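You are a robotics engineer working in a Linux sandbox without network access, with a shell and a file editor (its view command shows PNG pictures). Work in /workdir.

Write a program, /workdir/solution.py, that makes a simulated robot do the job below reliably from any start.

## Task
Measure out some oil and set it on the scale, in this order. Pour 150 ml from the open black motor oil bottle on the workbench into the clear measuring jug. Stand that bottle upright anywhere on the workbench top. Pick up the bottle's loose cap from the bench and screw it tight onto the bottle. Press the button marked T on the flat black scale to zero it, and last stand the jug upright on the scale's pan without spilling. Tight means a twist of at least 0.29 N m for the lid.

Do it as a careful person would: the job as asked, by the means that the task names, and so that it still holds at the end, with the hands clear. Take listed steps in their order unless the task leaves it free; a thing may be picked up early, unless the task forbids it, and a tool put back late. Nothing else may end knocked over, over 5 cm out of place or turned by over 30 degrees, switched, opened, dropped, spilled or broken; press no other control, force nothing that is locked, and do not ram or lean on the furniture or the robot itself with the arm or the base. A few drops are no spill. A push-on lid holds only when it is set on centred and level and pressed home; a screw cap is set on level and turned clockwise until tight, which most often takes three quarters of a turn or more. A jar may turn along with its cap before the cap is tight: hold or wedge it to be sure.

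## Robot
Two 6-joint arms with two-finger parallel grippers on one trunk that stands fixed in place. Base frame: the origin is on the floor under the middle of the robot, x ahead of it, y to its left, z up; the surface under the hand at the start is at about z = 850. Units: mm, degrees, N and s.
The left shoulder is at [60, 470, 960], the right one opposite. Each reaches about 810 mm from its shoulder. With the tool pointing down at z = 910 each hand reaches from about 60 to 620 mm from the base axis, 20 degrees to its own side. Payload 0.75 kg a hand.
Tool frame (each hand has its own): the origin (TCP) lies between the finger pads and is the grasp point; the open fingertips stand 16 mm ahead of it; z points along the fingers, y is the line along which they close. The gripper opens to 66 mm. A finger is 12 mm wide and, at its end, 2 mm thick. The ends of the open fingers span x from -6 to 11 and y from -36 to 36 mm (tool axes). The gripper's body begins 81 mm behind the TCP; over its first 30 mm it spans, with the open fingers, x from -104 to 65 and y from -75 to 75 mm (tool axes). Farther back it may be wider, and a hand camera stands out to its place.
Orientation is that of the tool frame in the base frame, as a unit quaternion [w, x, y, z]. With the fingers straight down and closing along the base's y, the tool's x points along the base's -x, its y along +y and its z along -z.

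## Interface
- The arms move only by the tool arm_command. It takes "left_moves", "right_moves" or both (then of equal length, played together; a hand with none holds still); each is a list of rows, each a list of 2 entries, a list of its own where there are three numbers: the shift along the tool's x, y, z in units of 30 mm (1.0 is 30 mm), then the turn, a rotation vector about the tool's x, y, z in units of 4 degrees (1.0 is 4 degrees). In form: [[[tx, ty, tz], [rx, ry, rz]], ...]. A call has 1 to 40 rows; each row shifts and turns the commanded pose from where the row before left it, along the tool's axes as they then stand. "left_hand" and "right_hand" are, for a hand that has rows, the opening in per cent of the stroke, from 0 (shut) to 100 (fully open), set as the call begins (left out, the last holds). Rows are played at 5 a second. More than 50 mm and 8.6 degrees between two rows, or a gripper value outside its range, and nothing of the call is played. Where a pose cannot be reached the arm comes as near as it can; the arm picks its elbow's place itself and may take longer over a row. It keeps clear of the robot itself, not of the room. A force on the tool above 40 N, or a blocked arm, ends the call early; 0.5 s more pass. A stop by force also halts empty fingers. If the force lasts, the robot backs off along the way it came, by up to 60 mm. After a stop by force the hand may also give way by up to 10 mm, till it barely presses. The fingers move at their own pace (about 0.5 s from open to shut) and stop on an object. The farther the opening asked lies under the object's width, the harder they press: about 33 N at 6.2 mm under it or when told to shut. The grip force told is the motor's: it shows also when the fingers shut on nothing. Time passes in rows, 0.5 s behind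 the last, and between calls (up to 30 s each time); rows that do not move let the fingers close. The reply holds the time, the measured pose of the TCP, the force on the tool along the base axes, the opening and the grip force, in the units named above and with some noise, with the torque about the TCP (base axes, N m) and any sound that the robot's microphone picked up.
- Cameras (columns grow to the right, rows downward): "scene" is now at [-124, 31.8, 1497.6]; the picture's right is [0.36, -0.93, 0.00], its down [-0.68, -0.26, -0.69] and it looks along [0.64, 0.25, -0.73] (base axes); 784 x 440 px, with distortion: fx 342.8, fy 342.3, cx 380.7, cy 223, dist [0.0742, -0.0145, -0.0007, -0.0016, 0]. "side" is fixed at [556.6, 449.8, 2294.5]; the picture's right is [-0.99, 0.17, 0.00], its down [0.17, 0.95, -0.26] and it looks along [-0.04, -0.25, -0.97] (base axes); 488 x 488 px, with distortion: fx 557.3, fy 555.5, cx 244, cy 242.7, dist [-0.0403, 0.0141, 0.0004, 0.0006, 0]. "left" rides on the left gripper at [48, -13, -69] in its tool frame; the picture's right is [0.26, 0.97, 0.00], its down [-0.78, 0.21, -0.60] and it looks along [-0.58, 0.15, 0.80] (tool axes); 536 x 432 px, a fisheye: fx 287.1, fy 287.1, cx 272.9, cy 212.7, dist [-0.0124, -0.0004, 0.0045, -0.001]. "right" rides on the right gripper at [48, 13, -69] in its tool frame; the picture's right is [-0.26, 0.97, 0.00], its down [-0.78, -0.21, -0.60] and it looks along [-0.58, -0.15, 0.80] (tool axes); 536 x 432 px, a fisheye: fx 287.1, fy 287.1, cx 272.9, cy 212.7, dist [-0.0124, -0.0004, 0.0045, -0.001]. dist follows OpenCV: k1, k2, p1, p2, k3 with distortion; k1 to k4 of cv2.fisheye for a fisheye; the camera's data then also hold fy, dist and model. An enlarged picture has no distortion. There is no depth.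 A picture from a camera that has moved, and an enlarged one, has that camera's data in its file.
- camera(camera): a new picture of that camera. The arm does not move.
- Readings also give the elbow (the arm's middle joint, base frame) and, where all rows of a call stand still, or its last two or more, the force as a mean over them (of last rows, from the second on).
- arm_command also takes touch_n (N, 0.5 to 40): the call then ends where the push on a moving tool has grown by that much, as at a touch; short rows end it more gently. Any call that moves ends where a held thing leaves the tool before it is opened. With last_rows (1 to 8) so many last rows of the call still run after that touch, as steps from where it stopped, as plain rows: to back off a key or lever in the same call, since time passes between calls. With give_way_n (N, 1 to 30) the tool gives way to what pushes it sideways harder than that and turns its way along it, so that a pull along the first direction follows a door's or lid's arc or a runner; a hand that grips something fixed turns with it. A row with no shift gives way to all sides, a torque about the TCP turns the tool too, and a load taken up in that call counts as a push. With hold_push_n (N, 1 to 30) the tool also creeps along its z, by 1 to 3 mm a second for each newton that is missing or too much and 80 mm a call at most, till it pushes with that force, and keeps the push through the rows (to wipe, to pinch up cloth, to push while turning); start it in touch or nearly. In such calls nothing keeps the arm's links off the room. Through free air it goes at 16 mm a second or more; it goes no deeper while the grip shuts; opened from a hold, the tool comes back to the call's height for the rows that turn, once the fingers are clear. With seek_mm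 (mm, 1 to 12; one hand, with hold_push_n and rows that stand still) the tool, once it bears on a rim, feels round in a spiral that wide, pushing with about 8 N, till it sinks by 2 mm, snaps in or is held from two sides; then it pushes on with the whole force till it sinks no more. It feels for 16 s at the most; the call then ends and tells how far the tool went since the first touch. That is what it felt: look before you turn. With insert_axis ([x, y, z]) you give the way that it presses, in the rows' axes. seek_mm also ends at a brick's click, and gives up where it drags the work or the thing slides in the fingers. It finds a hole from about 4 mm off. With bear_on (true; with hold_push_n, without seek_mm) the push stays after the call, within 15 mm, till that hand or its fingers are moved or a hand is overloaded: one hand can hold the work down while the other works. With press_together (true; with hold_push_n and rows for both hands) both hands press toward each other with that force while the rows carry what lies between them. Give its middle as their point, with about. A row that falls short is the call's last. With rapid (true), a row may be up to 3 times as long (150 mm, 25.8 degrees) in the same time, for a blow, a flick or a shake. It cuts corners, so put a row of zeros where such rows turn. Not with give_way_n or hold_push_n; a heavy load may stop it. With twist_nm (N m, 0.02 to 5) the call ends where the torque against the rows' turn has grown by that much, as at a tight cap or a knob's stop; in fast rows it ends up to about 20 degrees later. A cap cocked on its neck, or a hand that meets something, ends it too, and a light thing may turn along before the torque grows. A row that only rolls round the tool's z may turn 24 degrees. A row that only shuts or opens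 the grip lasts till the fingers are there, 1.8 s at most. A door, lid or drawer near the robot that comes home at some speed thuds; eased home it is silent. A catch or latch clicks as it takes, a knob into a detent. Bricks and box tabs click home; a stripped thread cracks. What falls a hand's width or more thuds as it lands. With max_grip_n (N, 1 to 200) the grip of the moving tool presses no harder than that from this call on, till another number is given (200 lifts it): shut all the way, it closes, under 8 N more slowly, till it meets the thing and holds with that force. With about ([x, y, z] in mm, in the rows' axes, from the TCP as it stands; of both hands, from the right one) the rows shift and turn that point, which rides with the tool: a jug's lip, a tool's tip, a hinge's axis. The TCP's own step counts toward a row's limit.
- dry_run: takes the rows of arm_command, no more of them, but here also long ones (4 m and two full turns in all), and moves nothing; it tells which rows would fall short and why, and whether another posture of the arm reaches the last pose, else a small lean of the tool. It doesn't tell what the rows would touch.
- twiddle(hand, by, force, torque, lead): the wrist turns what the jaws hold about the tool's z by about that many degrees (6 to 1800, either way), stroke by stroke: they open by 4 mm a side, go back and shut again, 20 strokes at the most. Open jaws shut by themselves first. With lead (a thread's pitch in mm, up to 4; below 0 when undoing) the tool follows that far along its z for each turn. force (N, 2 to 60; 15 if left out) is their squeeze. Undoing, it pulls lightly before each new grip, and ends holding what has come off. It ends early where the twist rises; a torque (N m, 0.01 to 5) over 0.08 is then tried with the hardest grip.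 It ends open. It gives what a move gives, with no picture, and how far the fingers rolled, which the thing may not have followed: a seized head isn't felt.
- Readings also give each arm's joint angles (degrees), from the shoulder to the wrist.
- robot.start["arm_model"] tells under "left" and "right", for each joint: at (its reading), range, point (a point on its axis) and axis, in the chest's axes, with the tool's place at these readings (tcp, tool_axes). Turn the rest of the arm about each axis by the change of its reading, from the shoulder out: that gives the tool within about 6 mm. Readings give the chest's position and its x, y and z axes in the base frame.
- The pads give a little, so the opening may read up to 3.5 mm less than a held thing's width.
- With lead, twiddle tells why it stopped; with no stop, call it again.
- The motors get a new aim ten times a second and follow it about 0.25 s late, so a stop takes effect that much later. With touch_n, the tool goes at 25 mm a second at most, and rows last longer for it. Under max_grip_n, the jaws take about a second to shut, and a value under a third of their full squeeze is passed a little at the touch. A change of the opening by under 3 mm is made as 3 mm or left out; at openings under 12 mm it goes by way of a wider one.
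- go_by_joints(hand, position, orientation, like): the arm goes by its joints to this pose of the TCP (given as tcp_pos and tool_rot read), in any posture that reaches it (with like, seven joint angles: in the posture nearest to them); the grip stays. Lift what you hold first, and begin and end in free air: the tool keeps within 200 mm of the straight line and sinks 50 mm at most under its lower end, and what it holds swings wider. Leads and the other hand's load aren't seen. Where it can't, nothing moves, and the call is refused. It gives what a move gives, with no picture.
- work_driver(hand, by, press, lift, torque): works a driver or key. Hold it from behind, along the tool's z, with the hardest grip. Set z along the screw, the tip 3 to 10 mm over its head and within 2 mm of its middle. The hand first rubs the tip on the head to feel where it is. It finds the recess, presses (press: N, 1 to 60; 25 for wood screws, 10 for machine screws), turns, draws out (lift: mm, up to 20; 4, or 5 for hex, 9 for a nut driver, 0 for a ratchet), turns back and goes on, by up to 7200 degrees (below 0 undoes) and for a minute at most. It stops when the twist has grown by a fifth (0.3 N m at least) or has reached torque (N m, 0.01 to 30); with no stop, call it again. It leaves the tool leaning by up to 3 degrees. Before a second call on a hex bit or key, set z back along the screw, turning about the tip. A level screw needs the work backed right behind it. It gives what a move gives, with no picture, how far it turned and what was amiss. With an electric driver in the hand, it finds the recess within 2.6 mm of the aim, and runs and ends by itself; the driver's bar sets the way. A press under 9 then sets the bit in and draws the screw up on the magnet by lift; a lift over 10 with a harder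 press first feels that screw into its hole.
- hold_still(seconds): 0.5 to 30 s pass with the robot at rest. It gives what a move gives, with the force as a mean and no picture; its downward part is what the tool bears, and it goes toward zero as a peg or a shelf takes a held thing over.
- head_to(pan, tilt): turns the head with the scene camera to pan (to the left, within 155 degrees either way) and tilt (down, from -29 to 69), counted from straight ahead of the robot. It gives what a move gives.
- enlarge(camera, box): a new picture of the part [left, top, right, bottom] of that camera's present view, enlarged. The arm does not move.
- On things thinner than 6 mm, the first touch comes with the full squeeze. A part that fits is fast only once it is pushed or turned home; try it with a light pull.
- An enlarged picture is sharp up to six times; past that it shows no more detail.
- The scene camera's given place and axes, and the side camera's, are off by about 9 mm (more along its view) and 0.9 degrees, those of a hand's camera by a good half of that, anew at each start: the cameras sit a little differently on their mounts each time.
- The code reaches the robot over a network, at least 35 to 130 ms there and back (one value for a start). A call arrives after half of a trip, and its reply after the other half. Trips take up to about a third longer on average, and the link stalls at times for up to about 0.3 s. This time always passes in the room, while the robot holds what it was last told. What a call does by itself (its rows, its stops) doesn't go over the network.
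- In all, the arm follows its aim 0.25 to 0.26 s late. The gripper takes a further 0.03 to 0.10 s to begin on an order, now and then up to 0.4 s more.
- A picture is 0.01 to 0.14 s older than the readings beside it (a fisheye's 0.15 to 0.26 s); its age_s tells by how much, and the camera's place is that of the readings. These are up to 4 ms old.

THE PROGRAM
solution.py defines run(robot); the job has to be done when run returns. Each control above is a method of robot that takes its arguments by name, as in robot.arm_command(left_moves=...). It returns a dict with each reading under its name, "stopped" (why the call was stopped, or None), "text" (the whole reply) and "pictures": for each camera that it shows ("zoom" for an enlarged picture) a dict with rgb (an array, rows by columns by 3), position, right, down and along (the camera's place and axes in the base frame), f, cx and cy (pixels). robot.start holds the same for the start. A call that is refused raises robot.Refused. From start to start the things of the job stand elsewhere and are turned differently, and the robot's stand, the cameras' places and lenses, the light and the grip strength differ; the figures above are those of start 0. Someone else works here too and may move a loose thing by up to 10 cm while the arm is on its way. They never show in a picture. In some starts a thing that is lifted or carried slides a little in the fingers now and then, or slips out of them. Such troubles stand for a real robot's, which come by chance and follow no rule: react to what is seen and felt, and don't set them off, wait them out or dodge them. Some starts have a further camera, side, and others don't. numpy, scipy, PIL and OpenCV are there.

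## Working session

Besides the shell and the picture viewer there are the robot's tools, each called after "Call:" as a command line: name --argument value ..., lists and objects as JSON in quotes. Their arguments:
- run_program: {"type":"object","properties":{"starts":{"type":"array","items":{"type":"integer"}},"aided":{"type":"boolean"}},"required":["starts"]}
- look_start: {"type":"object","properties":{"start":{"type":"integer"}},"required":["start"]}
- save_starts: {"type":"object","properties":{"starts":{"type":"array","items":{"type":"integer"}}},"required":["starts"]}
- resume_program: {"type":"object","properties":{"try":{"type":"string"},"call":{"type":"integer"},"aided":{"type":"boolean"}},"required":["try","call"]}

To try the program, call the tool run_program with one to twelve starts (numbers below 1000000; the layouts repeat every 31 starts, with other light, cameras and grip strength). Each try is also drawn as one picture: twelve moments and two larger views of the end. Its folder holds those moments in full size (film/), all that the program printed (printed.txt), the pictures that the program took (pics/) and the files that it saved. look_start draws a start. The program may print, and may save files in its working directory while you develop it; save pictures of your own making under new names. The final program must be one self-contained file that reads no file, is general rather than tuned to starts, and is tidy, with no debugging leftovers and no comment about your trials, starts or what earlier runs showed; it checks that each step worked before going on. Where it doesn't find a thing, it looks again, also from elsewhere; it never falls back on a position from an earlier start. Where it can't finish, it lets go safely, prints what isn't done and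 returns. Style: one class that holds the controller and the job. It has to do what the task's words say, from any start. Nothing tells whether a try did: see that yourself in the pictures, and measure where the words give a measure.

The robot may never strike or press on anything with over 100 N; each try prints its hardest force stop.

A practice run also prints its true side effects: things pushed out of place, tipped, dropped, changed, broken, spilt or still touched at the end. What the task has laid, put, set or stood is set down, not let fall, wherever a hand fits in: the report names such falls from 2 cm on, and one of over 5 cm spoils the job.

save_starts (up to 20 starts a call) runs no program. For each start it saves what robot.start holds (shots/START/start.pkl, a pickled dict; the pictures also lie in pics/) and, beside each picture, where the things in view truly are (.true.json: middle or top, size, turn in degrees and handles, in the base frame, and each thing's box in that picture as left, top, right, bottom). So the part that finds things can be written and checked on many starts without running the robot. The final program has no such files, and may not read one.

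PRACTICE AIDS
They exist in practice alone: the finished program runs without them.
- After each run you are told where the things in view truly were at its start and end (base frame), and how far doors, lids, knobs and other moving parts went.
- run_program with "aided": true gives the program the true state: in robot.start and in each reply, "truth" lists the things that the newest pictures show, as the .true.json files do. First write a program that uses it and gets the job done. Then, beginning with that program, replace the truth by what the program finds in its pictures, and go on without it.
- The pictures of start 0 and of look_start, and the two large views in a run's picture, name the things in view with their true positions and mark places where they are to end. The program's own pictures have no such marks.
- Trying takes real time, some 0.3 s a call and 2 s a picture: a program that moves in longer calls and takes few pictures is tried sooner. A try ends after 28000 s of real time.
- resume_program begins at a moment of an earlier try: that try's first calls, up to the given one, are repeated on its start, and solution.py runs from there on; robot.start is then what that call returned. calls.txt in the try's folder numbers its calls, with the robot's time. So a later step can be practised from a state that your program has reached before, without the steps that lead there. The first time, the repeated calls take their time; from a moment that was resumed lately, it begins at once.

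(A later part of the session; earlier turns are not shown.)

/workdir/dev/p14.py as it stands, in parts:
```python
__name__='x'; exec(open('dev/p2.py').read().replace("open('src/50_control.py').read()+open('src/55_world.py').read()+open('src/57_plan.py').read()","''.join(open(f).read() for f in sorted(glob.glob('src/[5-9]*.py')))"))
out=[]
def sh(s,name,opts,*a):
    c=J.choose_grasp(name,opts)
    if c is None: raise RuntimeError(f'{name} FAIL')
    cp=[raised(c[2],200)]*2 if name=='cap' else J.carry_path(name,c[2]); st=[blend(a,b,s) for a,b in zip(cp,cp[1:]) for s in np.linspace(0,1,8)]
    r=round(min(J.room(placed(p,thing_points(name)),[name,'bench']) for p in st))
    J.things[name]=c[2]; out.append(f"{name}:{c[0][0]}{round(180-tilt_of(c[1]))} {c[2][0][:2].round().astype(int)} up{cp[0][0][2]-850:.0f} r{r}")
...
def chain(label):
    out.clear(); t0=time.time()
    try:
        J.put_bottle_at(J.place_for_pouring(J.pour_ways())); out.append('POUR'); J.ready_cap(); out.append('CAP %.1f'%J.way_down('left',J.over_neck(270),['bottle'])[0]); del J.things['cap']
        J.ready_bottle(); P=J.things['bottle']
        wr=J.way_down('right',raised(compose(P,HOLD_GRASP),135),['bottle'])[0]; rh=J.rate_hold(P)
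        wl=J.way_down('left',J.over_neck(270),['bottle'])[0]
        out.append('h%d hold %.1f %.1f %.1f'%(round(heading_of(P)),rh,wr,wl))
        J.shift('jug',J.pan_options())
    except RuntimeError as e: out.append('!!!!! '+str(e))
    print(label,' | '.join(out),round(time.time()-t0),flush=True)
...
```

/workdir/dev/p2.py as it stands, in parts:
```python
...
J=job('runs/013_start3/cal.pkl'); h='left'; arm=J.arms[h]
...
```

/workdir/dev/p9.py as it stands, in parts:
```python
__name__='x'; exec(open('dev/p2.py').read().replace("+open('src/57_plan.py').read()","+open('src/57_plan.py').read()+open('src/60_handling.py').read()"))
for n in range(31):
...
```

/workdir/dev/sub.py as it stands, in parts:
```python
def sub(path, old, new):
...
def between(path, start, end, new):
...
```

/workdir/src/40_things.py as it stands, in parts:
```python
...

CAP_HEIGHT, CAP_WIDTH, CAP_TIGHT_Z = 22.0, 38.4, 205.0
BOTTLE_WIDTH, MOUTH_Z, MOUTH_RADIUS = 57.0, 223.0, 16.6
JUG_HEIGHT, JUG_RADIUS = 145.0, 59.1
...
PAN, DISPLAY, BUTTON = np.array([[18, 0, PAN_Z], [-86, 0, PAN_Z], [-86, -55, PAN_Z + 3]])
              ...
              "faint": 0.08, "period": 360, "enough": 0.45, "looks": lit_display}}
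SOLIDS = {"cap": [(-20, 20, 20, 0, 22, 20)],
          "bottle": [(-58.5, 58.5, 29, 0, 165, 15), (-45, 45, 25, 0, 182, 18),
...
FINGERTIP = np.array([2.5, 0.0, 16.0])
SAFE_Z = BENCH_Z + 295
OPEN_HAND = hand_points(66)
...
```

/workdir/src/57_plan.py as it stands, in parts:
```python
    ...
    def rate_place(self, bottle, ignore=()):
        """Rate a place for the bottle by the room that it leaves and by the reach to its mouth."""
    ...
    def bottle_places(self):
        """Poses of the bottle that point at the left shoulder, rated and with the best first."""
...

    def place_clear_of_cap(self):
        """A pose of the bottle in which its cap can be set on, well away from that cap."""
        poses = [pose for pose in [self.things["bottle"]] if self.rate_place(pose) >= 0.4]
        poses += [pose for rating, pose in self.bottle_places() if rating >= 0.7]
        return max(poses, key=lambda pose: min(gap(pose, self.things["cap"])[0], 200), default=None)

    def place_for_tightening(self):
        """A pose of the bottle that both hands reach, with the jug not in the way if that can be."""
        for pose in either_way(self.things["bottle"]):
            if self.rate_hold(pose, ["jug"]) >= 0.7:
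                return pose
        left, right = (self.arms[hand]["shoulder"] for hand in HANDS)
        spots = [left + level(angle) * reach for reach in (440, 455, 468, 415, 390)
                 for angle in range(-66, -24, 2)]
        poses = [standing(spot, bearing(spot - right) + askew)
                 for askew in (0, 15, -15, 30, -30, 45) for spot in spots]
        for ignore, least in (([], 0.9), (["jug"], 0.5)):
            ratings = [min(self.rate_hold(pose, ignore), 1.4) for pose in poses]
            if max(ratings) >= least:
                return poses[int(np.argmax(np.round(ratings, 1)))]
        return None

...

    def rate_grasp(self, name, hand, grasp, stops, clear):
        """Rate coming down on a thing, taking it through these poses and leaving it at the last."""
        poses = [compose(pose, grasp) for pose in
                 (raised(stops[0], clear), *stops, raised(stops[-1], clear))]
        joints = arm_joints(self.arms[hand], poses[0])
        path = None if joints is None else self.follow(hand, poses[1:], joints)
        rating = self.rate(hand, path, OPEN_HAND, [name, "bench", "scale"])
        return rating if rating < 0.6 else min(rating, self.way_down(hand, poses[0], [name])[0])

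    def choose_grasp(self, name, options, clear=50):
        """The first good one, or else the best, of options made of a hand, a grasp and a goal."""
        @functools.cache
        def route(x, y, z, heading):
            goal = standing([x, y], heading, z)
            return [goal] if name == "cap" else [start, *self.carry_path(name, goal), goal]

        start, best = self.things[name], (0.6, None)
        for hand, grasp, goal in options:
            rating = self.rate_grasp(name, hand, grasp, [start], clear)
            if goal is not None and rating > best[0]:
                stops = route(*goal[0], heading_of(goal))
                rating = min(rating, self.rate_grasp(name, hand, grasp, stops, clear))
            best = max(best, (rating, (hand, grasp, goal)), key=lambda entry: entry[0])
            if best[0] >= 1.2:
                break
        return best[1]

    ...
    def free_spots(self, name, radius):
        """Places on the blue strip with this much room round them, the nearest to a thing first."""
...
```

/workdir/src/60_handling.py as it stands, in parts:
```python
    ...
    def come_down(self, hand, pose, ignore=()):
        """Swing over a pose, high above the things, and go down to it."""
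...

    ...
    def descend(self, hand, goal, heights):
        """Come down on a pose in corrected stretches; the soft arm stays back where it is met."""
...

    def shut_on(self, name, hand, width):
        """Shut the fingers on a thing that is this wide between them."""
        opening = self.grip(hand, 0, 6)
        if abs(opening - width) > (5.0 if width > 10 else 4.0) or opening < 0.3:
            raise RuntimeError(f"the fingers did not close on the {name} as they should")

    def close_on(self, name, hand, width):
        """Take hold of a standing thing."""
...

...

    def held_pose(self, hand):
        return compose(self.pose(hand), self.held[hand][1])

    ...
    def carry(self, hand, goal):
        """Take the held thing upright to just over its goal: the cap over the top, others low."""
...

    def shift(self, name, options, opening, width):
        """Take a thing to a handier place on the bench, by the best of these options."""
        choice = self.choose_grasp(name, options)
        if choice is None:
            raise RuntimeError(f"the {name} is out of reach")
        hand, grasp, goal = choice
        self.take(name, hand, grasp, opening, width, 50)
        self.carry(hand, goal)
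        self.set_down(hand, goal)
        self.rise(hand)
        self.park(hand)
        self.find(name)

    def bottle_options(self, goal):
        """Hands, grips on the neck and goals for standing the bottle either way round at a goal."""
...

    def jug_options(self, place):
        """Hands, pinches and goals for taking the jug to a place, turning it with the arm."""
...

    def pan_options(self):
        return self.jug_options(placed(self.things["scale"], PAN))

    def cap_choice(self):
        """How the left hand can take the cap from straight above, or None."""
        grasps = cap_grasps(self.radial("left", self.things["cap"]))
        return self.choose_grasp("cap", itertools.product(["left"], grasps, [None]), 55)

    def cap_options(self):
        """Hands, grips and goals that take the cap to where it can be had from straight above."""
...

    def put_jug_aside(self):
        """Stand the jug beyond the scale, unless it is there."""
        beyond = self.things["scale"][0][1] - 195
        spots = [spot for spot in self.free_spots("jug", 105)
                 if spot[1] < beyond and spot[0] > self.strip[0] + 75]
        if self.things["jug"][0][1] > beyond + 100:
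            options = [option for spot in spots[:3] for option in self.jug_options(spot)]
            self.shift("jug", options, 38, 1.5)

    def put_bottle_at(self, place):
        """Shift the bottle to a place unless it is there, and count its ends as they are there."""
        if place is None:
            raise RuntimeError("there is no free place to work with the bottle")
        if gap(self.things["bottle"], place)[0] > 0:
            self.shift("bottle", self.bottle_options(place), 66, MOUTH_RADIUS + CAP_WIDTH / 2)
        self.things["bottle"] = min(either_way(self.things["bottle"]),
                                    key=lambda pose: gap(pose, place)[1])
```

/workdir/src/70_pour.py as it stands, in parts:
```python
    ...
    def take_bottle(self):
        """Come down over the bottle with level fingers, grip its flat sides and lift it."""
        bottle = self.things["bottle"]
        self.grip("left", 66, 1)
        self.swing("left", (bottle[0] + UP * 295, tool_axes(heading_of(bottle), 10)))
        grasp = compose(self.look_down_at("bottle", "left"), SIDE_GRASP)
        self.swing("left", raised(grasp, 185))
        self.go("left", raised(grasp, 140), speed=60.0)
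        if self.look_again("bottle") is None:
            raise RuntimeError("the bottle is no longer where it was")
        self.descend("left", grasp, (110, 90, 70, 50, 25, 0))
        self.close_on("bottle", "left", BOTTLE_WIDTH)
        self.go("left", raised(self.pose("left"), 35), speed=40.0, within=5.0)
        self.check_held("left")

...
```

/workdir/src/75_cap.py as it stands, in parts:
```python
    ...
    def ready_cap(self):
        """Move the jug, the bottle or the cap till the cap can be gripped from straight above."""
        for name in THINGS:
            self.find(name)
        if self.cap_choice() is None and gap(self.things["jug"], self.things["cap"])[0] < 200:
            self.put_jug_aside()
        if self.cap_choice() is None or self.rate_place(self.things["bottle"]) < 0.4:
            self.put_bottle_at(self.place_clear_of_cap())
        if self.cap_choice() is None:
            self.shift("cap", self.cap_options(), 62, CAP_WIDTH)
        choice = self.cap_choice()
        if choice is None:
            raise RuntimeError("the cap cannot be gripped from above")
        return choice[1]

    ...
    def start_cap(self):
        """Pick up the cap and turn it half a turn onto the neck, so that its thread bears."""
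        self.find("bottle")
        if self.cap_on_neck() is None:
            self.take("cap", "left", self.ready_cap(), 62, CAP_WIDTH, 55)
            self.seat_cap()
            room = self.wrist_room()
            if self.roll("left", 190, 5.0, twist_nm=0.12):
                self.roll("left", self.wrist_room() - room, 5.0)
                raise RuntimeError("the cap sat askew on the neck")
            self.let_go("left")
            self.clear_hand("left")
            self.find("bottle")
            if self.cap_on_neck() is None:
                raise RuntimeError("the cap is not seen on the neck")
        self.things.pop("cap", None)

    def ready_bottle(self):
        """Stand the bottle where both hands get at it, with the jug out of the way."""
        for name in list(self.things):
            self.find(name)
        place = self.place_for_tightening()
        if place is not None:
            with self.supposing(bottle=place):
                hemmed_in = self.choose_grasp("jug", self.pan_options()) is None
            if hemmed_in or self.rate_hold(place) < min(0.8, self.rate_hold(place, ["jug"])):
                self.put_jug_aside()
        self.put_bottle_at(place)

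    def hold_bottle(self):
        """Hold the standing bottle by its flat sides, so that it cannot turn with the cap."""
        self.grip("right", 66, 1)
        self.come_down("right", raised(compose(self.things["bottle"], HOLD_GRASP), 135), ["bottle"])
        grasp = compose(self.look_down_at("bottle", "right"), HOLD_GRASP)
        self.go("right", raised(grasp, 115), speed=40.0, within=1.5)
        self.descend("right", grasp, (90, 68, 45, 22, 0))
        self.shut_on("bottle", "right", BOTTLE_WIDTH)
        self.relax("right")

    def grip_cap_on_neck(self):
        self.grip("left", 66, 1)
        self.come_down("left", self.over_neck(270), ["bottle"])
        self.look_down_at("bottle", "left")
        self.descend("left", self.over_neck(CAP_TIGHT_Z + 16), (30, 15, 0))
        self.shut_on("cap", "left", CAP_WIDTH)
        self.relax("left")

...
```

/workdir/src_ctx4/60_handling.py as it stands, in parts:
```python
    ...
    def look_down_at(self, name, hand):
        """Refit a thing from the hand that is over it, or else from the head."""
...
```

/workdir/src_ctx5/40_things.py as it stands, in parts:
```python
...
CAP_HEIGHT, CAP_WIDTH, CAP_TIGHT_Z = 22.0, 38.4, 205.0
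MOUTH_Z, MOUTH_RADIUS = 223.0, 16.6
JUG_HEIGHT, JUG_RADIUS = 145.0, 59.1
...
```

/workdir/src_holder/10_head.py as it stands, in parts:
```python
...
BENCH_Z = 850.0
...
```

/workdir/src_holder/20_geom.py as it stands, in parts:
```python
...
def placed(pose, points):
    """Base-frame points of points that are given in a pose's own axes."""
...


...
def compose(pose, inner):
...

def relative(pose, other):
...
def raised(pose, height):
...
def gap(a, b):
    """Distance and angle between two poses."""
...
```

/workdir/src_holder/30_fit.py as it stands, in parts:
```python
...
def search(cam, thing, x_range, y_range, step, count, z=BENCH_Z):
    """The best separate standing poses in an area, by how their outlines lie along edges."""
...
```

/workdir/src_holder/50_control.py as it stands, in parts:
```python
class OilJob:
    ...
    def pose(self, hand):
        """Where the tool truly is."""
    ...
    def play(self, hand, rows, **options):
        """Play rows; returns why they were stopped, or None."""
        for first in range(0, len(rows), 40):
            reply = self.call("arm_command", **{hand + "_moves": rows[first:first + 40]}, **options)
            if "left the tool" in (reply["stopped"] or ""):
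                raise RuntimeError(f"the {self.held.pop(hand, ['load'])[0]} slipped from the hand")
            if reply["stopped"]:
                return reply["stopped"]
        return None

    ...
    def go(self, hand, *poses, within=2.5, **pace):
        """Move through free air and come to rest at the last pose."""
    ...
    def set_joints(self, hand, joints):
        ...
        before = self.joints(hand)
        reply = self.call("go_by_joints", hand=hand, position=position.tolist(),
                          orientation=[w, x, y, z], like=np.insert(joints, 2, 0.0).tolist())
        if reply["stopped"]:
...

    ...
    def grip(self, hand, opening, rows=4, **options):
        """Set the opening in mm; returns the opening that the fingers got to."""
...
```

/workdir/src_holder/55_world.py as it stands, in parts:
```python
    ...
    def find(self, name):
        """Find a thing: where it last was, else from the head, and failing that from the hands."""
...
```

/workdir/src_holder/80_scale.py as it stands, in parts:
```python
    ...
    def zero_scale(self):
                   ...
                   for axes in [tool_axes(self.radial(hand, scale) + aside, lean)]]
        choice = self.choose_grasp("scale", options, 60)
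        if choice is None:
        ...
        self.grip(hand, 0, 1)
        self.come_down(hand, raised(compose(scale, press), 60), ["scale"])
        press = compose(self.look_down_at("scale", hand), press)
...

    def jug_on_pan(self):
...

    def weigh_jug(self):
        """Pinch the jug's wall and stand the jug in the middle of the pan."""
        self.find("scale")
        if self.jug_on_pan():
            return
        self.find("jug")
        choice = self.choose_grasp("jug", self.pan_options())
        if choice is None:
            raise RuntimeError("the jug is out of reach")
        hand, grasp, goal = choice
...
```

```bash
cd /workdir && cut -c1-220 runs/026_start106/out.txt | sed -e "s/arm_command //; s/go_by_joints/gbj/; s/  */ /g" | tail -50
```

```text
=== STEP tighten_cap t 236.0 real 2
 ~ refit bottle head fit=1.48 moved=0.2,0.7 at [420.2 298. ]
 > find bottle [420.2 298. 850. ] 143.7
 > cap_on_neck None
 ~ refit cap head fit=1.74 moved=0.1,0.0 at [301.6 314.4]
 > find cap [301.6 314.4 850. ] 0.0
 ~ refit bottle head fit=1.47 moved=0.1,0.0 at [420.1 298. ]
 > find bottle [420.1 298. 850. ] 143.7
 ~ refit jug head fit=1.52 moved=1.0,0.6 at [350.9 189.9]
 > find jug [350.9 189.9 850. ] 4.7
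 ~ refit scale head fit=1.49 moved=2.2,0.1 at [350.7 -44.1]
 > find scale [350.7 -44.1 850. ] -0.1
#8 t=240.5 r n=1 {'right_hand': 57.57575757575757} p=[ 268.6 -624.1 1194.2] q=[-34.9 -11.9 76.5 0. 116.7 0.3] F=[0.9, -0.8, 2.1] M=[0.06, 0.04, 0.02] o=38.1 g=0.0
#9 t=243.3 gbj r n=0 p=[ 352. 74.6 1134. ] q=[ 65.8 25.7 52.2 -15.9 58.1 37. ] F=[-7.4, -19.5, -7.3] M=[-0.24, 0.22, -0.03] o=38.1 g=0.1
#10 t=245.1 r n=6 p=[ 386.1 148.7 1022.7] q=[ 65.6 46. 38.7 -18.1 50.6 40.2] F=[-10.7, -24.1, -5.1] M=[-0.17, 0.18, -0.03] o=38.1 g=0.0
#11 t=245.9 r n=1 p=[ 389.6 148.9 1029. ] q=[ 65.1 46.1 37.6 -17.4 50.6 39.9] F=[-0.2, 1.3, -7.2] M=[0.2, -0.21, 0.03] o=38.1 g=0.1
 ~ refit jug head fit=1.65 moved=0.2,1.2 at [350.7 189.9]
 ~ refit jug hand fit=1.50 moved=5.9,1.8 at [353.9 194.9]
 > look_down_at jug [353.9 194.9 850. ] 1.7
#15 t=248.6 r n=3 p=[ 390.2 148.8 1009.1] q=[ 65.9 47.2 39.3 -21.7 50. 45.1] F=[1.0, 0.6, 5.1] M=[-0.25, 0.2, -0.08] o=38.1 g=0.0
#16 t=249.4 r n=1 p=[ 389.9 149.1 1008.7] q=[ 65.9 47.8 37.8 -21. 51.2 44.9] F=[-10.8, -26.4, -5.1] M=[0.23, -0.16, 0.08] o=38.1 g=0.1
#17 t=250.2 r n=1 p=[ 389. 150.4 1008.3] q=[ 66.1 47.9 37.9 -21.3 50.9 45. ] F=[0.7, 1.8, -6.4] M=[0.23, -0.18, 0.08] o=38.1 g=0.1
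#18 t=251.2 r n=1 p=[ 388.2 149.7 1010.6] q=[ 66.1 47. 39.4 -21.8 49.8 45.2] F=[5.0, 10.5, -3.1] M=[0.2, -0.07, 0.1] o=38.1 g=0.0
#19 t=252.2 r n=2 p=[387.4 149.3 991.7] q=[ 66.1 47.1 42.6 -22.7 47.5 46.7] F=[0.7, 4.0, 4.5] M=[-0.17, 0.02, -0.04] o=38.1 g=0.1
#20 t=253.0 r n=1 p=[388.6 149.6 998.7] q=[ 66.1 47.2 40.9 -22.1 48.7 46.6] F=[-11.2, -25.8, -4.8] M=[0.19, -0.13, 0.07] o=38.1 g=0.1
#21 t=254.0 r n=2 p=[388.6 150.2 987.7] q=[ 66. 47.2 43.3 -23.2 46.3 47.7] F=[11.7, 29.3, 2.2] M=[-0.24, 0.24, -0.12] o=38.1 g=0.1
#22 t=255.0 r n=2 p=[390.3 149.7 983.2] q=[ 66. 47.1 44.5 -24.5 45.2 49.3] F=[-1.7, -2.2, 6.4] M=[-0.3, 0.37, -0.07] o=37.8 g=0.1
#23 t=255.8 r n=1 p=[390.8 151.3 983.2] q=[ 65.9 46.9 45.3 -24.4 43.7 49.8] F=[7.4, 17.8, 13.3] M=[-0.39, 0.6, -0.04] o=37.8 g=0.1
#24 t=257.8 r n=6 {'right_hand': 0.0} p=[389.2 151.7 983.1] q=[ 66. 46.8 45.4 -24.6 43.8 49.9] F=[0.2, 1.0, 7.7] M=[0.01, 0.32, 0.15] o=8.4 g=21.4
Mishap: the fingers did not close on the jug as they should.
#25 t=259.0 l n=3 p=[ 273.9 620.1 1197.6] q=[-34.5 -12.3 76. -3.7 117.2 -1.6] F=[-0.4, -0.1, -2.2] M=[0.11, -0.28, -0.1] o=65.9 g=0.0
#26 t=260.4 l n=4 {'left_hand': 100.0} p=[ 273.9 620.1 1197.7] q=[-34.5 -12.3 76. -3.7 117.2 -1.6] F=[-0.4, 0.6, -1.5] M=[0.11, -0.26, -0.03] o=65.9 g=0.0
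#27 t=261.2 gbj l n=0 p=[ 273.9 620.1 1197.7] q=[-34.5 -12.3 76. -3.7 117.2 -1.6] F=[3.9, 4.5, 10.6] M=[-0.3, 0.3, -0.07] o=65.9 g=0.0
#28 t=262.5 r n=3 p=[388.8 151. 984.3] q=[ 66. 46.8 45. -23.9 44.4 49.2] F=[-3.8, -12.6, -6.0] M=[0.11, -0.06, 0.12] o=6.2 g=20.5
#29 t=264.1 r n=4 {'right_hand': 45.45454545454545} p=[389.3 150.8 985.1] q=[ 66. 46.8 45. -24.2 44.4 49.4] F=[5.3, 9.8, 1.5] M=[-0.26, 0.2, -0.09] o=30.0 g=0.1
#30 t=265.5 r n=4 p=[ 387.9 150.2 1006.3] q=[ 66. 46.5 41.3 -21.9 47.9 46.5] F=[-9.8, -23.9, -5.4] M=[0.21, -0.17, 0.09] o=30.0 g=0.2
#31 t=266.9 r n=4 p=[ 391.6 151.4 1053.1] q=[ 66. 53.5 18.8 -18.4 62.7 39.6] F=[-6.5, -18.0, -3.2] M=[0.15, -0.17, 0.04] o=30.0 g=0.1
#32 t=268.9 r n=7 p=[ 352.6 77.7 1155.5] q=[ 66.9 26.3 48.6 -19.7 59.1 42.1] F=[9.8, 22.5, 8.5] M=[0.3, -0.03, 0.06] o=30.0 g=0.1
#33 t=271.7 gbj r n=0 p=[ 278.4 -622.5 1194. ] q=[-36.5 -10.2 74.7 4.7 117.4 5.6] F=[10.4, -6.0, 9.4] M=[-0.21, -0.19, -0.08] o=30.0 g=0.1
=== END tighten_cap False {'mot': ([419.0, 304.0, 961.0], 143.0, 0), 'mea': ([366.0, 200.0, 922.0], 3.0, 0), 'par': ([350.0, -40.0, 859.0], -90.0, 0), 'lid': ([300.0, 320.0, 861.0], -90.0, 0)}
=== BELIEF {'cap': ([301.6, 314.4, 850.0], 0), 'bottle': ([420.1, 298.0, 850.0], 144), 'jug': ([353.9, 194.9, 850.0], 2), 'scale': ([350.7, -44.1, 850.0], 0)}
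SNAP tighten_cap at call 34
```

```bash
cd /workdir && cat > /tmp/ed5.py <<'EOF'
exec(open('/workdir/dev/sub.py').read())
sub('40_things.py','''SOLIDS = {''','''GRIPS = {"cap": (62, (33, 43)), "bottle": (66, (28, 43)), "jug": (38, (0.3, 12))}  # open, shut
FLAT_SIDES = (52, 62)
SOLIDS = {''')
sub('40_things.py','BOTTLE_WIDTH, MOUTH_Z, MOUTH_RADIUS = 57.0, 223.0, 16.6','MOUTH_Z, MOUTH_RADIUS = 223.0, 16.6')
sub('40_things.py','CAP_HEIGHT, CAP_WIDTH, CAP_TIGHT_Z = 22.0, 38.4, 205.0','CAP_HEIGHT, CAP_TIGHT_Z = 22.0, 205.0')
between('60_handling.py','    def shut_on','    def held_pose','''    def shut_on(self, name, hand, widths=None):
        """Shut the fingers on a thing, and check that they stop at its width."""
        least, most = widths or GRIPS[name][1]
        if not least < self.grip(hand, 0, 6) < most:
            raise RuntimeError(f"the fingers did not close on the {name} as they should")

    def take(self, name, hand, grasp):
        """Grip a standing thing from above, after a look at it from close by."""
        self.grip(hand, GRIPS[name][0], 1)
        self.come_down(hand, raised(compose(self.things[name], grasp), HOVER), [name])
        at = compose(self.look_down_at(name, hand), grasp)
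        self.go(hand, raised(at, 35), speed=50.0, within=1.5)
        self.descend(hand, at, (23, 11, 0))
        self.shut_on(name, hand)
        self.held[hand] = name, relative(self.pose(hand), self.things[name])

''')
sub('40_things.py','SAFE_Z = BENCH_Z + 295','SAFE_Z, HOVER = BENCH_Z + 295, 52.0')
sub('57_plan.py','def rate_grasp(self, name, hand, grasp, stops, clear):','def rate_grasp(self, name, hand, grasp, stops):')
sub('57_plan.py','(raised(stops[0], clear), *stops, raised(stops[-1], clear))]','(raised(stops[0], HOVER), *stops, raised(stops[-1], HOVER))]')
sub('57_plan.py','def choose_grasp(self, name, options, clear=50):','def choose_grasp(self, name, options):')
sub('57_plan.py','[start], clear)','[start])')
sub('57_plan.py','grasp, stops, clear))','grasp, stops))')
between('57_plan.py','    def place_clear_of_cap','    def place_for_tightening','''    def place_clear_of(self, name):
        """A pose of the bottle in which its cap can be set on, well away from another thing."""
        poses = [pose for pose in [self.things["bottle"]] if self.rate_place(pose) >= 0.4]
        poses += [pose for rating, pose in self.bottle_places() if rating >= 0.7]
        return max(poses, key=lambda pose: min(gap(pose, self.things[name])[0], 220), default=None)

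''')
between('60_handling.py','    def shift(','        self.carry(hand, goal)\n        self.set_down','''    def shift(self, name, choice):
        """Take a standing thing to another place with the chosen hand and grasp."""
        if choice is None:
            raise RuntimeError(f"the {name} is out of reach")
        hand, grasp, goal = choice
        self.take(name, hand, grasp)
''')
sub('60_handling.py','itertools.product(["left"], grasps, [None]), 55)','itertools.product(["left"], grasps, [None]))')
between('60_handling.py','    def put_jug_aside','    def put_bottle_at','''    def put_jug_at(self, places):
        """Shift the jug to one of these places, after moving the bottle if it hems the jug in."""
        options = [option for place in places for option in self.jug_options(place)]
        choice = self.choose_grasp("jug", options)
        if choice is None:
            self.put_bottle_at(self.place_clear_of("jug"))
            choice = self.choose_grasp("jug", options)
        self.shift("jug", choice)

    def put_jug_aside(self):
        """Stand the jug beyond the scale, unless it is there."""
        beyond = self.things["scale"][0][1] - 195
        if self.things["jug"][0][1] > beyond + 100:
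            self.put_jug_at([spot for spot in self.free_spots("jug", 105)
                             if spot[1] < beyond and spot[0] > self.strip[0] + 75][:3])

''')
sub('60_handling.py','self.shift("bottle", self.bottle_options(place), 66, MOUTH_RADIUS + CAP_WIDTH / 2)','self.shift("bottle", self.choose_grasp("bottle", self.bottle_options(place)))')
between('60_handling.py','    def pan_options','    def cap_choice','')
sub('70_pour.py','''        self.close_on("bottle", "left", BOTTLE_WIDTH)
''','''        self.shut_on("bottle", "left", FLAT_SIDES)
        self.held["left"] = "bottle", relative(self.pose("left"), self.things["bottle"])
''')
sub('75_cap.py','self.place_clear_of_cap()','self.place_clear_of("cap")')
sub('75_cap.py','self.shift("cap", self.cap_options(), 62, CAP_WIDTH)','self.shift("cap", self.choose_grasp("cap", self.cap_options()))')
sub('75_cap.py','self.ready_cap(), 62, CAP_WIDTH, 55)','self.ready_cap())')
sub('75_cap.py','''                hemmed_in = self.choose_grasp("jug", self.pan_options()) is None
''','''                pan = placed(self.things["scale"], PAN)
                hemmed_in = self.choose_grasp("jug", self.jug_options(pan)) is None
''')
sub('75_cap.py','"right", BOTTLE_WIDTH)','"right", FLAT_SIDES)')
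s=open('/workdir/src/75_cap.py').read().replace('"left", CAP_WIDTH)','"left")'); open('/workdir/src/75_cap.py','w').write(s)
sub('80_scale.py','self.choose_grasp("scale", options, 60)','self.choose_grasp("scale", options)')
sub('80_scale.py','press), 60), ["scale"])','press), HOVER), ["scale"])')
between('80_scale.py','    def weigh_jug',None,'''    def weigh_jug(self):
        """Pinch the jug's wall and stand the jug in the middle of the pan."""
        pan = placed(self.find("scale"), PAN)
        if not self.jug_on_pan():
            self.find("jug")
            self.put_jug_at([pan])
            if not self.jug_on_pan():
                raise RuntimeError("the jug is not seen on the pan")
''')
EOF
python3 /tmp/ed5.py
python3 - <<'EOF'
s=open('/workdir/dev/p14.py').read()
s=s.replace("def sh(s,name,opts,*a):\n    c=J.choose_grasp(name,opts)\n","def sh(s,name,c):\n").replace("J.shift('jug',J.pan_options())","J.put_jug_at([placed(J.things['scale'],PAN)])")
open('/workdir/dev/p14.py','w').write(s)
EOF
grep -n "CAP_WIDTH\|close_on\|BOTTLE_WIDTH" src/*.py; dev/b.sh dev/e18.py;  OMP_NUM_THREADS=1 python3 dev/p14.py 4 13 28
```

```text
built
4 bottle:l0 [343 107] up42 r20 | POUR | bottle:l0 [457 421] up42 r20 | !!!!! jug FAIL 11
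13 bottle:l0 [423 301] up18 r26 | POUR | jug:r50 [ 362 -250] up42 r22 | bottle:l0 [428 626] up18 r21 | CAP 1.5 | bottle:l0 [315 143] up18 r22 | h67 hold 1.4 1.3 1.4 | jug:r4 [368 -40] up36 r16 9
28 bottle:l0 [459 284] up18 r50 | POUR | jug:r4 [ 482 -490] up42 r22 | CAP 1.5 | bottle:l0 [428 202] up18 r56 | h76 hold 1.3 1.3 1.4 | jug:r4 [ 518 -290] up36 r16 4
```

Call:
resume_program --try "020_start106" --call 169 --aided true

```text
start 106: the program ran to its end; ended at 280 s after 43 calls; force stops 0; side effects: none; picture: runs/027_start106/film.png
truly, at the start (base frame, mm): motor oil bottle middle [437.0, 499.0, 961.0], turned 116.0 degrees; measuring jug middle [366.0, 196.0, 922.0], turned 5.0 degrees; parts scale tare button middle [264.0, -95.0, 869.0], slid to -0.0 (shut 0.0, open 2.0); parts scale pan top [368.0, -40.0, 868.0], turned -90.0 degrees; lid middle [300.0, 320.0, 861.0], turned -90.0 degrees; spare purple pack release button middle [553.0, -652.0, 892.0], slid to -0.0 (shut 0.0, open 3.0); battery terminal clamp middle [582.0, -408.0, 859.0], turned -98.0 degrees; terminal clamp bolt middle [581.0, -388.0, 861.0], turned to -0.0 degrees (shut 0.0, open 720.0); red box flap middle [577.0, -390.0, 851.0], turned -90.0 degrees; round cream release button middle [624.0, -386.0, 900.0], slid to -0.0 (shut 0.0, open 4.0); plastic tag middle [531.0, -269.0, 851.0], turned -90.0 degrees; spare purple pack middle [600.0, -645.0, 875.0], turned -82.0 degrees
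truly, at the end (base frame, mm): motor oil bottle middle [419.0, 304.0, 961.0], turned 143.0 degrees; measuring jug middle [364.0, 205.0, 922.0], turned 4.0 degrees; workbench top top [730.0, -170.0, 850.0], turned -90.0 degrees; parts scale tare button middle [264.0, -95.0, 869.0], slid to -0.0 (shut 0.0, open 2.0); parts scale pan top [368.0, -40.0, 868.0], turned -90.0 degrees; vice jaw middle [220.0, 710.0, 920.0], slid to 0.0 (shut 0.0, open 80.0); vice screw bar middle [145.0, 710.0, 896.0], turned to 0.0 degrees (shut 0.0, open 200.0); spare purple pack release button middle [553.0, -652.0, 892.0], slid to -0.0 (shut 0.0, open 3.0); spare cover bolt middle [530.0, 590.0, 863.0], turned -90.0 degrees
truly, parts that move: parts scale tare button slides from 0 (shut) to 2 (open) mm: -0 at the start, -0 to -0 on the way, -0 at the end; spare purple pack release button slides from 0 (shut) to 3 (open) mm: -0 at the start, -0 to -0 on the way, -0 at the end; terminal clamp bolt turns from 0 (shut) to 720 (open) degrees: -0 at the start, -0 to -0 on the way, -0 at the end; round cream release button slides from 0 (shut) to 4 (open) mm: -0 at the start, -0 to -0 on the way, -0 at the end; vice jaw slides from 0 (shut) to 80 (open) mm: 0 at the start, 0 to 0 on the way, 0 at the end; vice screw bar turns from 0 (shut) to 200 (open) degrees: 0 at the start, 0 to 0 on the way, 0 at the end; black card end turns from 0 (shut) to 150 (open) degrees: 0 at the start, 0 to 0 on the way, 0 at the end; purple battery pack release button slides from 0 (shut) to 3 (open) mm: -0 at the start, -0 to -0 on the way, -0 at the end
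```

```bash
cd /workdir && cat > dev/c.sh <<'EOF'
#!/bin/bash
# compact view: only the marks, texts and mishaps of a run
grep -E "^(Mishap|Not done|The job|Poured|Traceback|[A-Za-z]*Error|   > |=== END|  File)|TEXT" /workdir/runs/$1/out.txt | grep -v -E "> find |changed by as much as" | sed -e "s/  */ /g; s/'//g; s/\.0\b//g" | cut -c1-${2:-190}
EOF
chmod +x dev/c.sh; dev/c.sh 027_start106; tail -60 runs/027_start106/out.txt | cut -c1-200 | sed -e "s/arm_command //; s/go_by_joints/gbj/; s/  */ /g"
```

```text
 > cap_on_neck None
 > look_down_at jug [353.9 194.5 850. ] 2.1
 > check_held jug at [351.2 195.7 892.8] tilt 3.9 tcp-in-thing [ 37.4 -39.7 132.3]
Mishap: a pose is out of the right arms reach.
=== END tighten_cap False {mot: ([419, 304, 961], 143, 0), mea: ([364, 205, 922], 4, 0), par: ([350, -40, 859], -90, 0), lid: ([300, 320, 861], -90, 0)}
=== STEP tighten_cap t 236.0 real 2
 ~ refit bottle head fit=1.48 moved=0.2,0.7 at [420.2 298. ]
 > find bottle [420.2 298. 850. ] 143.7
 > cap_on_neck None
 ~ refit cap head fit=1.74 moved=0.1,0.0 at [301.6 314.4]
 > find cap [301.6 314.4 850. ] 0.0
 ~ refit bottle head fit=1.47 moved=0.1,0.0 at [420.1 298. ]
 > find bottle [420.1 298. 850. ] 143.7
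 ~ refit jug head fit=1.52 moved=1.0,0.6 at [350.9 189.9]
 > find jug [350.9 189.9 850. ] 4.7
 ~ refit scale head fit=1.49 moved=2.2,0.1 at [350.7 -44.1]
 > find scale [350.7 -44.1 850. ] -0.1
#8 t=240.6 r n=1 {'right_hand': 57.57575757575757} p=[ 268.6 -624.1 1194.2] q=[-34.9 -11.9 76.5 0. 116.7 0.3] F=[0.9, -0.8, 2.1] M=[0.06, 0.04, 0.02] o=38.1 g=0.0
#9 t=243.4 gbj r n=0 p=[ 352. 74.9 1134.6] q=[ 65.8 25.7 52.2 -15.9 57.9 36.9] F=[-5.8, -15.9, -4.8] M=[-0.24, 0.22, -0.03] o=38.1 g=0.1
#10 t=245.3 r n=6 p=[ 386.2 148.9 1024.4] q=[ 65.5 46.3 37.7 -17.8 51.3 40. ] F=[-8.4, -17.7, -2.5] M=[-0.31, 0.19, -0.09] o=38.1 g=0.0
#11 t=246.3 r n=1 p=[ 389. 147.8 1026.2] q=[ 65.2 45.9 38.2 -17.7 50.7 39.8] F=[11.8, 28.6, 3.8] M=[-0.28, 0.07, -0.13] o=38.1 g=0.0
#12 t=247.3 r n=1 p=[ 388.4 146.5 1027. ] q=[ 65.2 45.7 38.5 -17.5 50.9 39.6] F=[11.7, 26.6, 3.3] M=[0.23, -0.13, 0.04] o=38.1 g=0.1
#13 t=248.2 r n=1 p=[ 389. 145.6 1033.4] q=[ 65.2 45.1 38.5 -17.7 50.7 39.6] F=[7.7, 18.7, 0.2] M=[-0.26, 0.19, -0.08] o=38.1 g=0.0
#14 t=249.0 r n=1 p=[ 389.2 146.4 1029.8] q=[ 65.2 46. 37.3 -17.4 51.7 39.6] F=[-6.4, -15.8, -2.6] M=[0.04, -0.08, -0.02] o=38.1 g=0.0
 ~ refit jug head fit=1.60 moved=0.2,0.7 at [350.7 189.9]
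 ~ refit jug hand fit=1.50 moved=5.6,1.9 at [353.9 194.5]
 > look_down_at jug [353.9 194.5 850. ] 2.1
#18 t=251.6 r n=2 p=[ 388.9 149.5 1010.3] q=[ 65.7 47.3 38.6 -20.1 50.4 43.3] F=[2.1, 2.4, 5.6] M=[-0.28, 0.22, -0.07] o=38.1 g=0.0
#19 t=252.4 r n=1 p=[ 389.6 149.3 1013.2] q=[ 65.9 47.4 37.9 -21.1 51. 44.7] F=[-11.0, -26.4, -4.6] M=[0.24, -0.03, 0.15] o=38.1 g=0.1
#20 t=253.4 r n=2 p=[ 388.7 151.5 1003.8] q=[ 66. 47.1 40.7 -21.9 48.2 46. ] F=[13.5, 30.1, 2.9] M=[-0.25, 0.23, -0.1] o=38.1 g=0.1
#21 t=254.4 r n=2 p=[388. 149.8 988. ] q=[ 66. 46.8 44. -23.1 45.8 47.2] F=[10.3, 25.5, 2.6] M=[-0.25, 0.24, -0.12] o=38.1 g=0.1
#22 t=255.4 r n=2 p=[389.3 150.8 983.1] q=[ 66. 47. 44.8 -24.1 44.7 49.1] F=[-2.5, -3.7, 3.6] M=[0.1, 0.11, 0.1] o=38.1 g=0.3
#23 t=256.2 r n=1 p=[389.6 151.2 982.8] q=[ 65.9 47. 44.9 -23.8 44.3 49.3] F=[-2.5, -4.3, 5.6] M=[0.1, 0.37, 0.16] o=37.8 g=0.1
#24 t=258.2 r n=6 {'right_hand': 0.0} p=[388.6 151.9 984. ] q=[ 66. 46.8 45.3 -24. 43.8 49.1] F=[5.5, 16.7, 13.4] M=[-0.52, 0.77, -0.09] o=7.0 g=21.2
#25 t=260.1 r n=6 p=[ 391.8 149.8 1011. ] q=[ 65.9 49.1 34.8 -20.6 53.2 43.7] F=[-11.4, -25.4, -7.1] M=[0.2, -0.22, 0.1] o=5.1 g=21.3
#26 t=261.2 r n=2 p=[ 386.9 152. 1024.3] q=[ 66.2 47.3 36.4 -20.5 51.6 43.7] F=[13.2, 30.8, 3.4] M=[-0.29, 0.18, -0.09] o=5.1 g=20.6
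 > check_held jug at [351.2 195.7 892.8] tilt 3.9 tcp-in-thing [ 37.4 -39.7 132.3]
Mishap: a pose is out of the right arm's reach.
#28 t=262.9 l n=3 p=[ 274.1 620. 1197.6] q=[-34.5 -12.3 76. -3.6 117.2 -1.6] F=[0.2, -0.5, -0.7] M=[0.01, 0.1, 0.08] o=65.9 g=0.1
#29 t=264.3 l n=4 {'left_hand': 100.0} p=[ 274. 620. 1197.7] q=[-34.6 -12.3 76. -3.6 117.2 -1.6] F=[0.8, -0.4, 0.6] M=[0.03, 0.08, 0.07] o=65.9 g=0.1
#30 t=265.1 gbj l n=0 p=[ 274.1 620.2 1197.7] q=[-34.5 -12.3 76. -3.8 117.1 -1.6] F=[4.4, 5.0, 10.0] M=[-0.29, 0.24, -0.08] o=65.9 g=0.1
 ~ refit cap head fit=1.75 moved=0.1,0.0 at [301.7 314.4]
 ~ refit bottle head fit=1.46 moved=0.1,0.1 at [420.3 298. ]
 ~ refit scale head fit=1.93 moved=0.5,0.2 at [350.8 -44.5]
#34 t=268.3 r n=10 p=[386.4 154. 985.5] q=[ 66.2 46.5 45.8 -24.3 42.9 49.4] F=[6.7, 15.9, 12.6] M=[-0.82, 0.86, 0.11] o=5.1 g=21.2
#35 t=269.5 r n=3 p=[385.8 153.5 986. ] q=[ 66.2 46.6 45.3 -23.8 43.6 48.6] F=[-3.0, -7.2, -4.4] M=[-0.1, -0.1, -0.01] o=5.1 g=21.2
#36 t=271.1 r n=4 {'right_hand': 45.45454545454545} p=[385.6 155.1 986.3] q=[ 66.2 46.6 45.5 -23.9 43. 49.3] F=[9.6, 21.5, 2.1] M=[-0.26, 0.19, -0.12] o=30.0 g=0.0
#37 t=272.5 r n=4 p=[ 385.3 154.4 1009.3] q=[ 66.3 46.4 41.4 -22.4 46.9 46.7] F=[-10.4, -25.1, -4.8] M=[0.23, -0.17, 0.08] o=30.0 g=0.2
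#38 t=273.7 r n=3 p=[ 384.2 156.3 1053. ] q=[ 66.4 50.1 25.8 -17.7 57.7 40.2] F=[-9.4, -20.5, -5.4] M=[0.01, -0.04, -0.02] o=30.0 g=0.0
#39 t=275.7 r n=6 p=[ 346. 83.7 1148. ] q=[ 67.3 26. 50.6 -18.8 56.9 41.3] F=[9.8, 22.4, 7.0] M=[0.28, -0.18, 0.06] o=30.0 g=0.1
#40 t=277.6 gbj r n=0 p=[ 449. -348. 1174.2] q=[ 15.7 -12.4 89.5 4.7 64.9 5.5] F=[11.6, 3.6, 6.4] M=[0.03, -0.31, -0.08] o=30.0 g=0.0
#41 t=279.4 gbj r n=0 p=[ 273.7 -618.3 1196.2] q=[-36.4 -11.6 75.7 4.7 117.2 5.6] F=[-6.9, 5.0, -10.8] M=[-0.19, -0.17, -0.07] o=30.0 g=0.1
=== END tighten_cap False {'mot': ([419.0, 304.0, 961.0], 143.0, 0), 'mea': ([364.0, 205.0, 922.0], 4.0, 0), 'par': ([350.0, -40.0, 859.0], -90.0, 0), 'lid': ([300.0, 320.0, 861.0], -90.0, 0)}
=== BELIEF {'cap': ([301.7, 314.4, 850.0], 0), 'bottle': ([420.3, 298.0, 850.0], 144), 'jug': ([353.9, 194.5, 850.0], 2), 'scale': ([350.8, -44.5, 850.0], 0)}
SNAP tighten_cap at call 42
```

```bash
cd /workdir && python3 - <<'EOF'
import re,glob,numpy as np
R=[]
for f in glob.glob('runs/0*/out.txt'):
    for l in open(f):
        m=re.search(r"q=\[([^\]]*)\] F=\[([^\]]*)\]",l)
        if m:
            try: q=np.array(m.group(1).split(),float); F=np.array(m.group(2).split(','),float)
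            except: continue
            if len(q)==6: R.append((q[2],np.linalg.norm(F),f,l[:6]))
q=np.array([r[0] for r in R]); F=np.array([r[1] for r in R])
for a in range(10,100,5):
    k=(q>=a)&(q<a+5)
    if k.any(): print(a,k.sum(),np.percentile(F[k],[50,90,100]).round(1))
print([ (r[0],round(r[1]),r[2][5:-8],r[3]) for r in R if r[1]>36])
EOF
grep -h -o -E "TEXT.*\] [a-z].*" runs/02*/out.txt | sed 's/.*\] //' | cut -c1-100 | sed 's/[0-9.]\+/N/g' | sort | uniq -c
```

```text
15 2 [17.6 19.  19.4]
20 1 [24.5 24.5 24.5]
25 3 [30.1 31.7 32.1]
30 3 [31.8 32.6 32.8]
35 15 [20.2 30.4 33.7]
40 23 [28.3 33.2 34. ]
45 42 [24.  31.  33.1]
50 30 [24.2 30.4 31.3]
55 73 [21.  25.1 28.4]
60 143 [21.7 24.5 27.8]
65 82 [20.1 23.2 26.2]
70 157 [18.9 22.3 26.1]
75 331 [14.9 19.6 32.1]
80 57 [17.7 28.8 33. ]
85 47 [11.  17.6 35.1]
90 70 [14.7 16.3 17.9]
95 43 [15.9 17.3 18. ]
[]
     18 stopped in row N (left hand): the force on the tool changed by as much as was asked; the commanded p
      3 stopped in row N (left hand): the force on the tool passed its limit at N N (the readings are from
```

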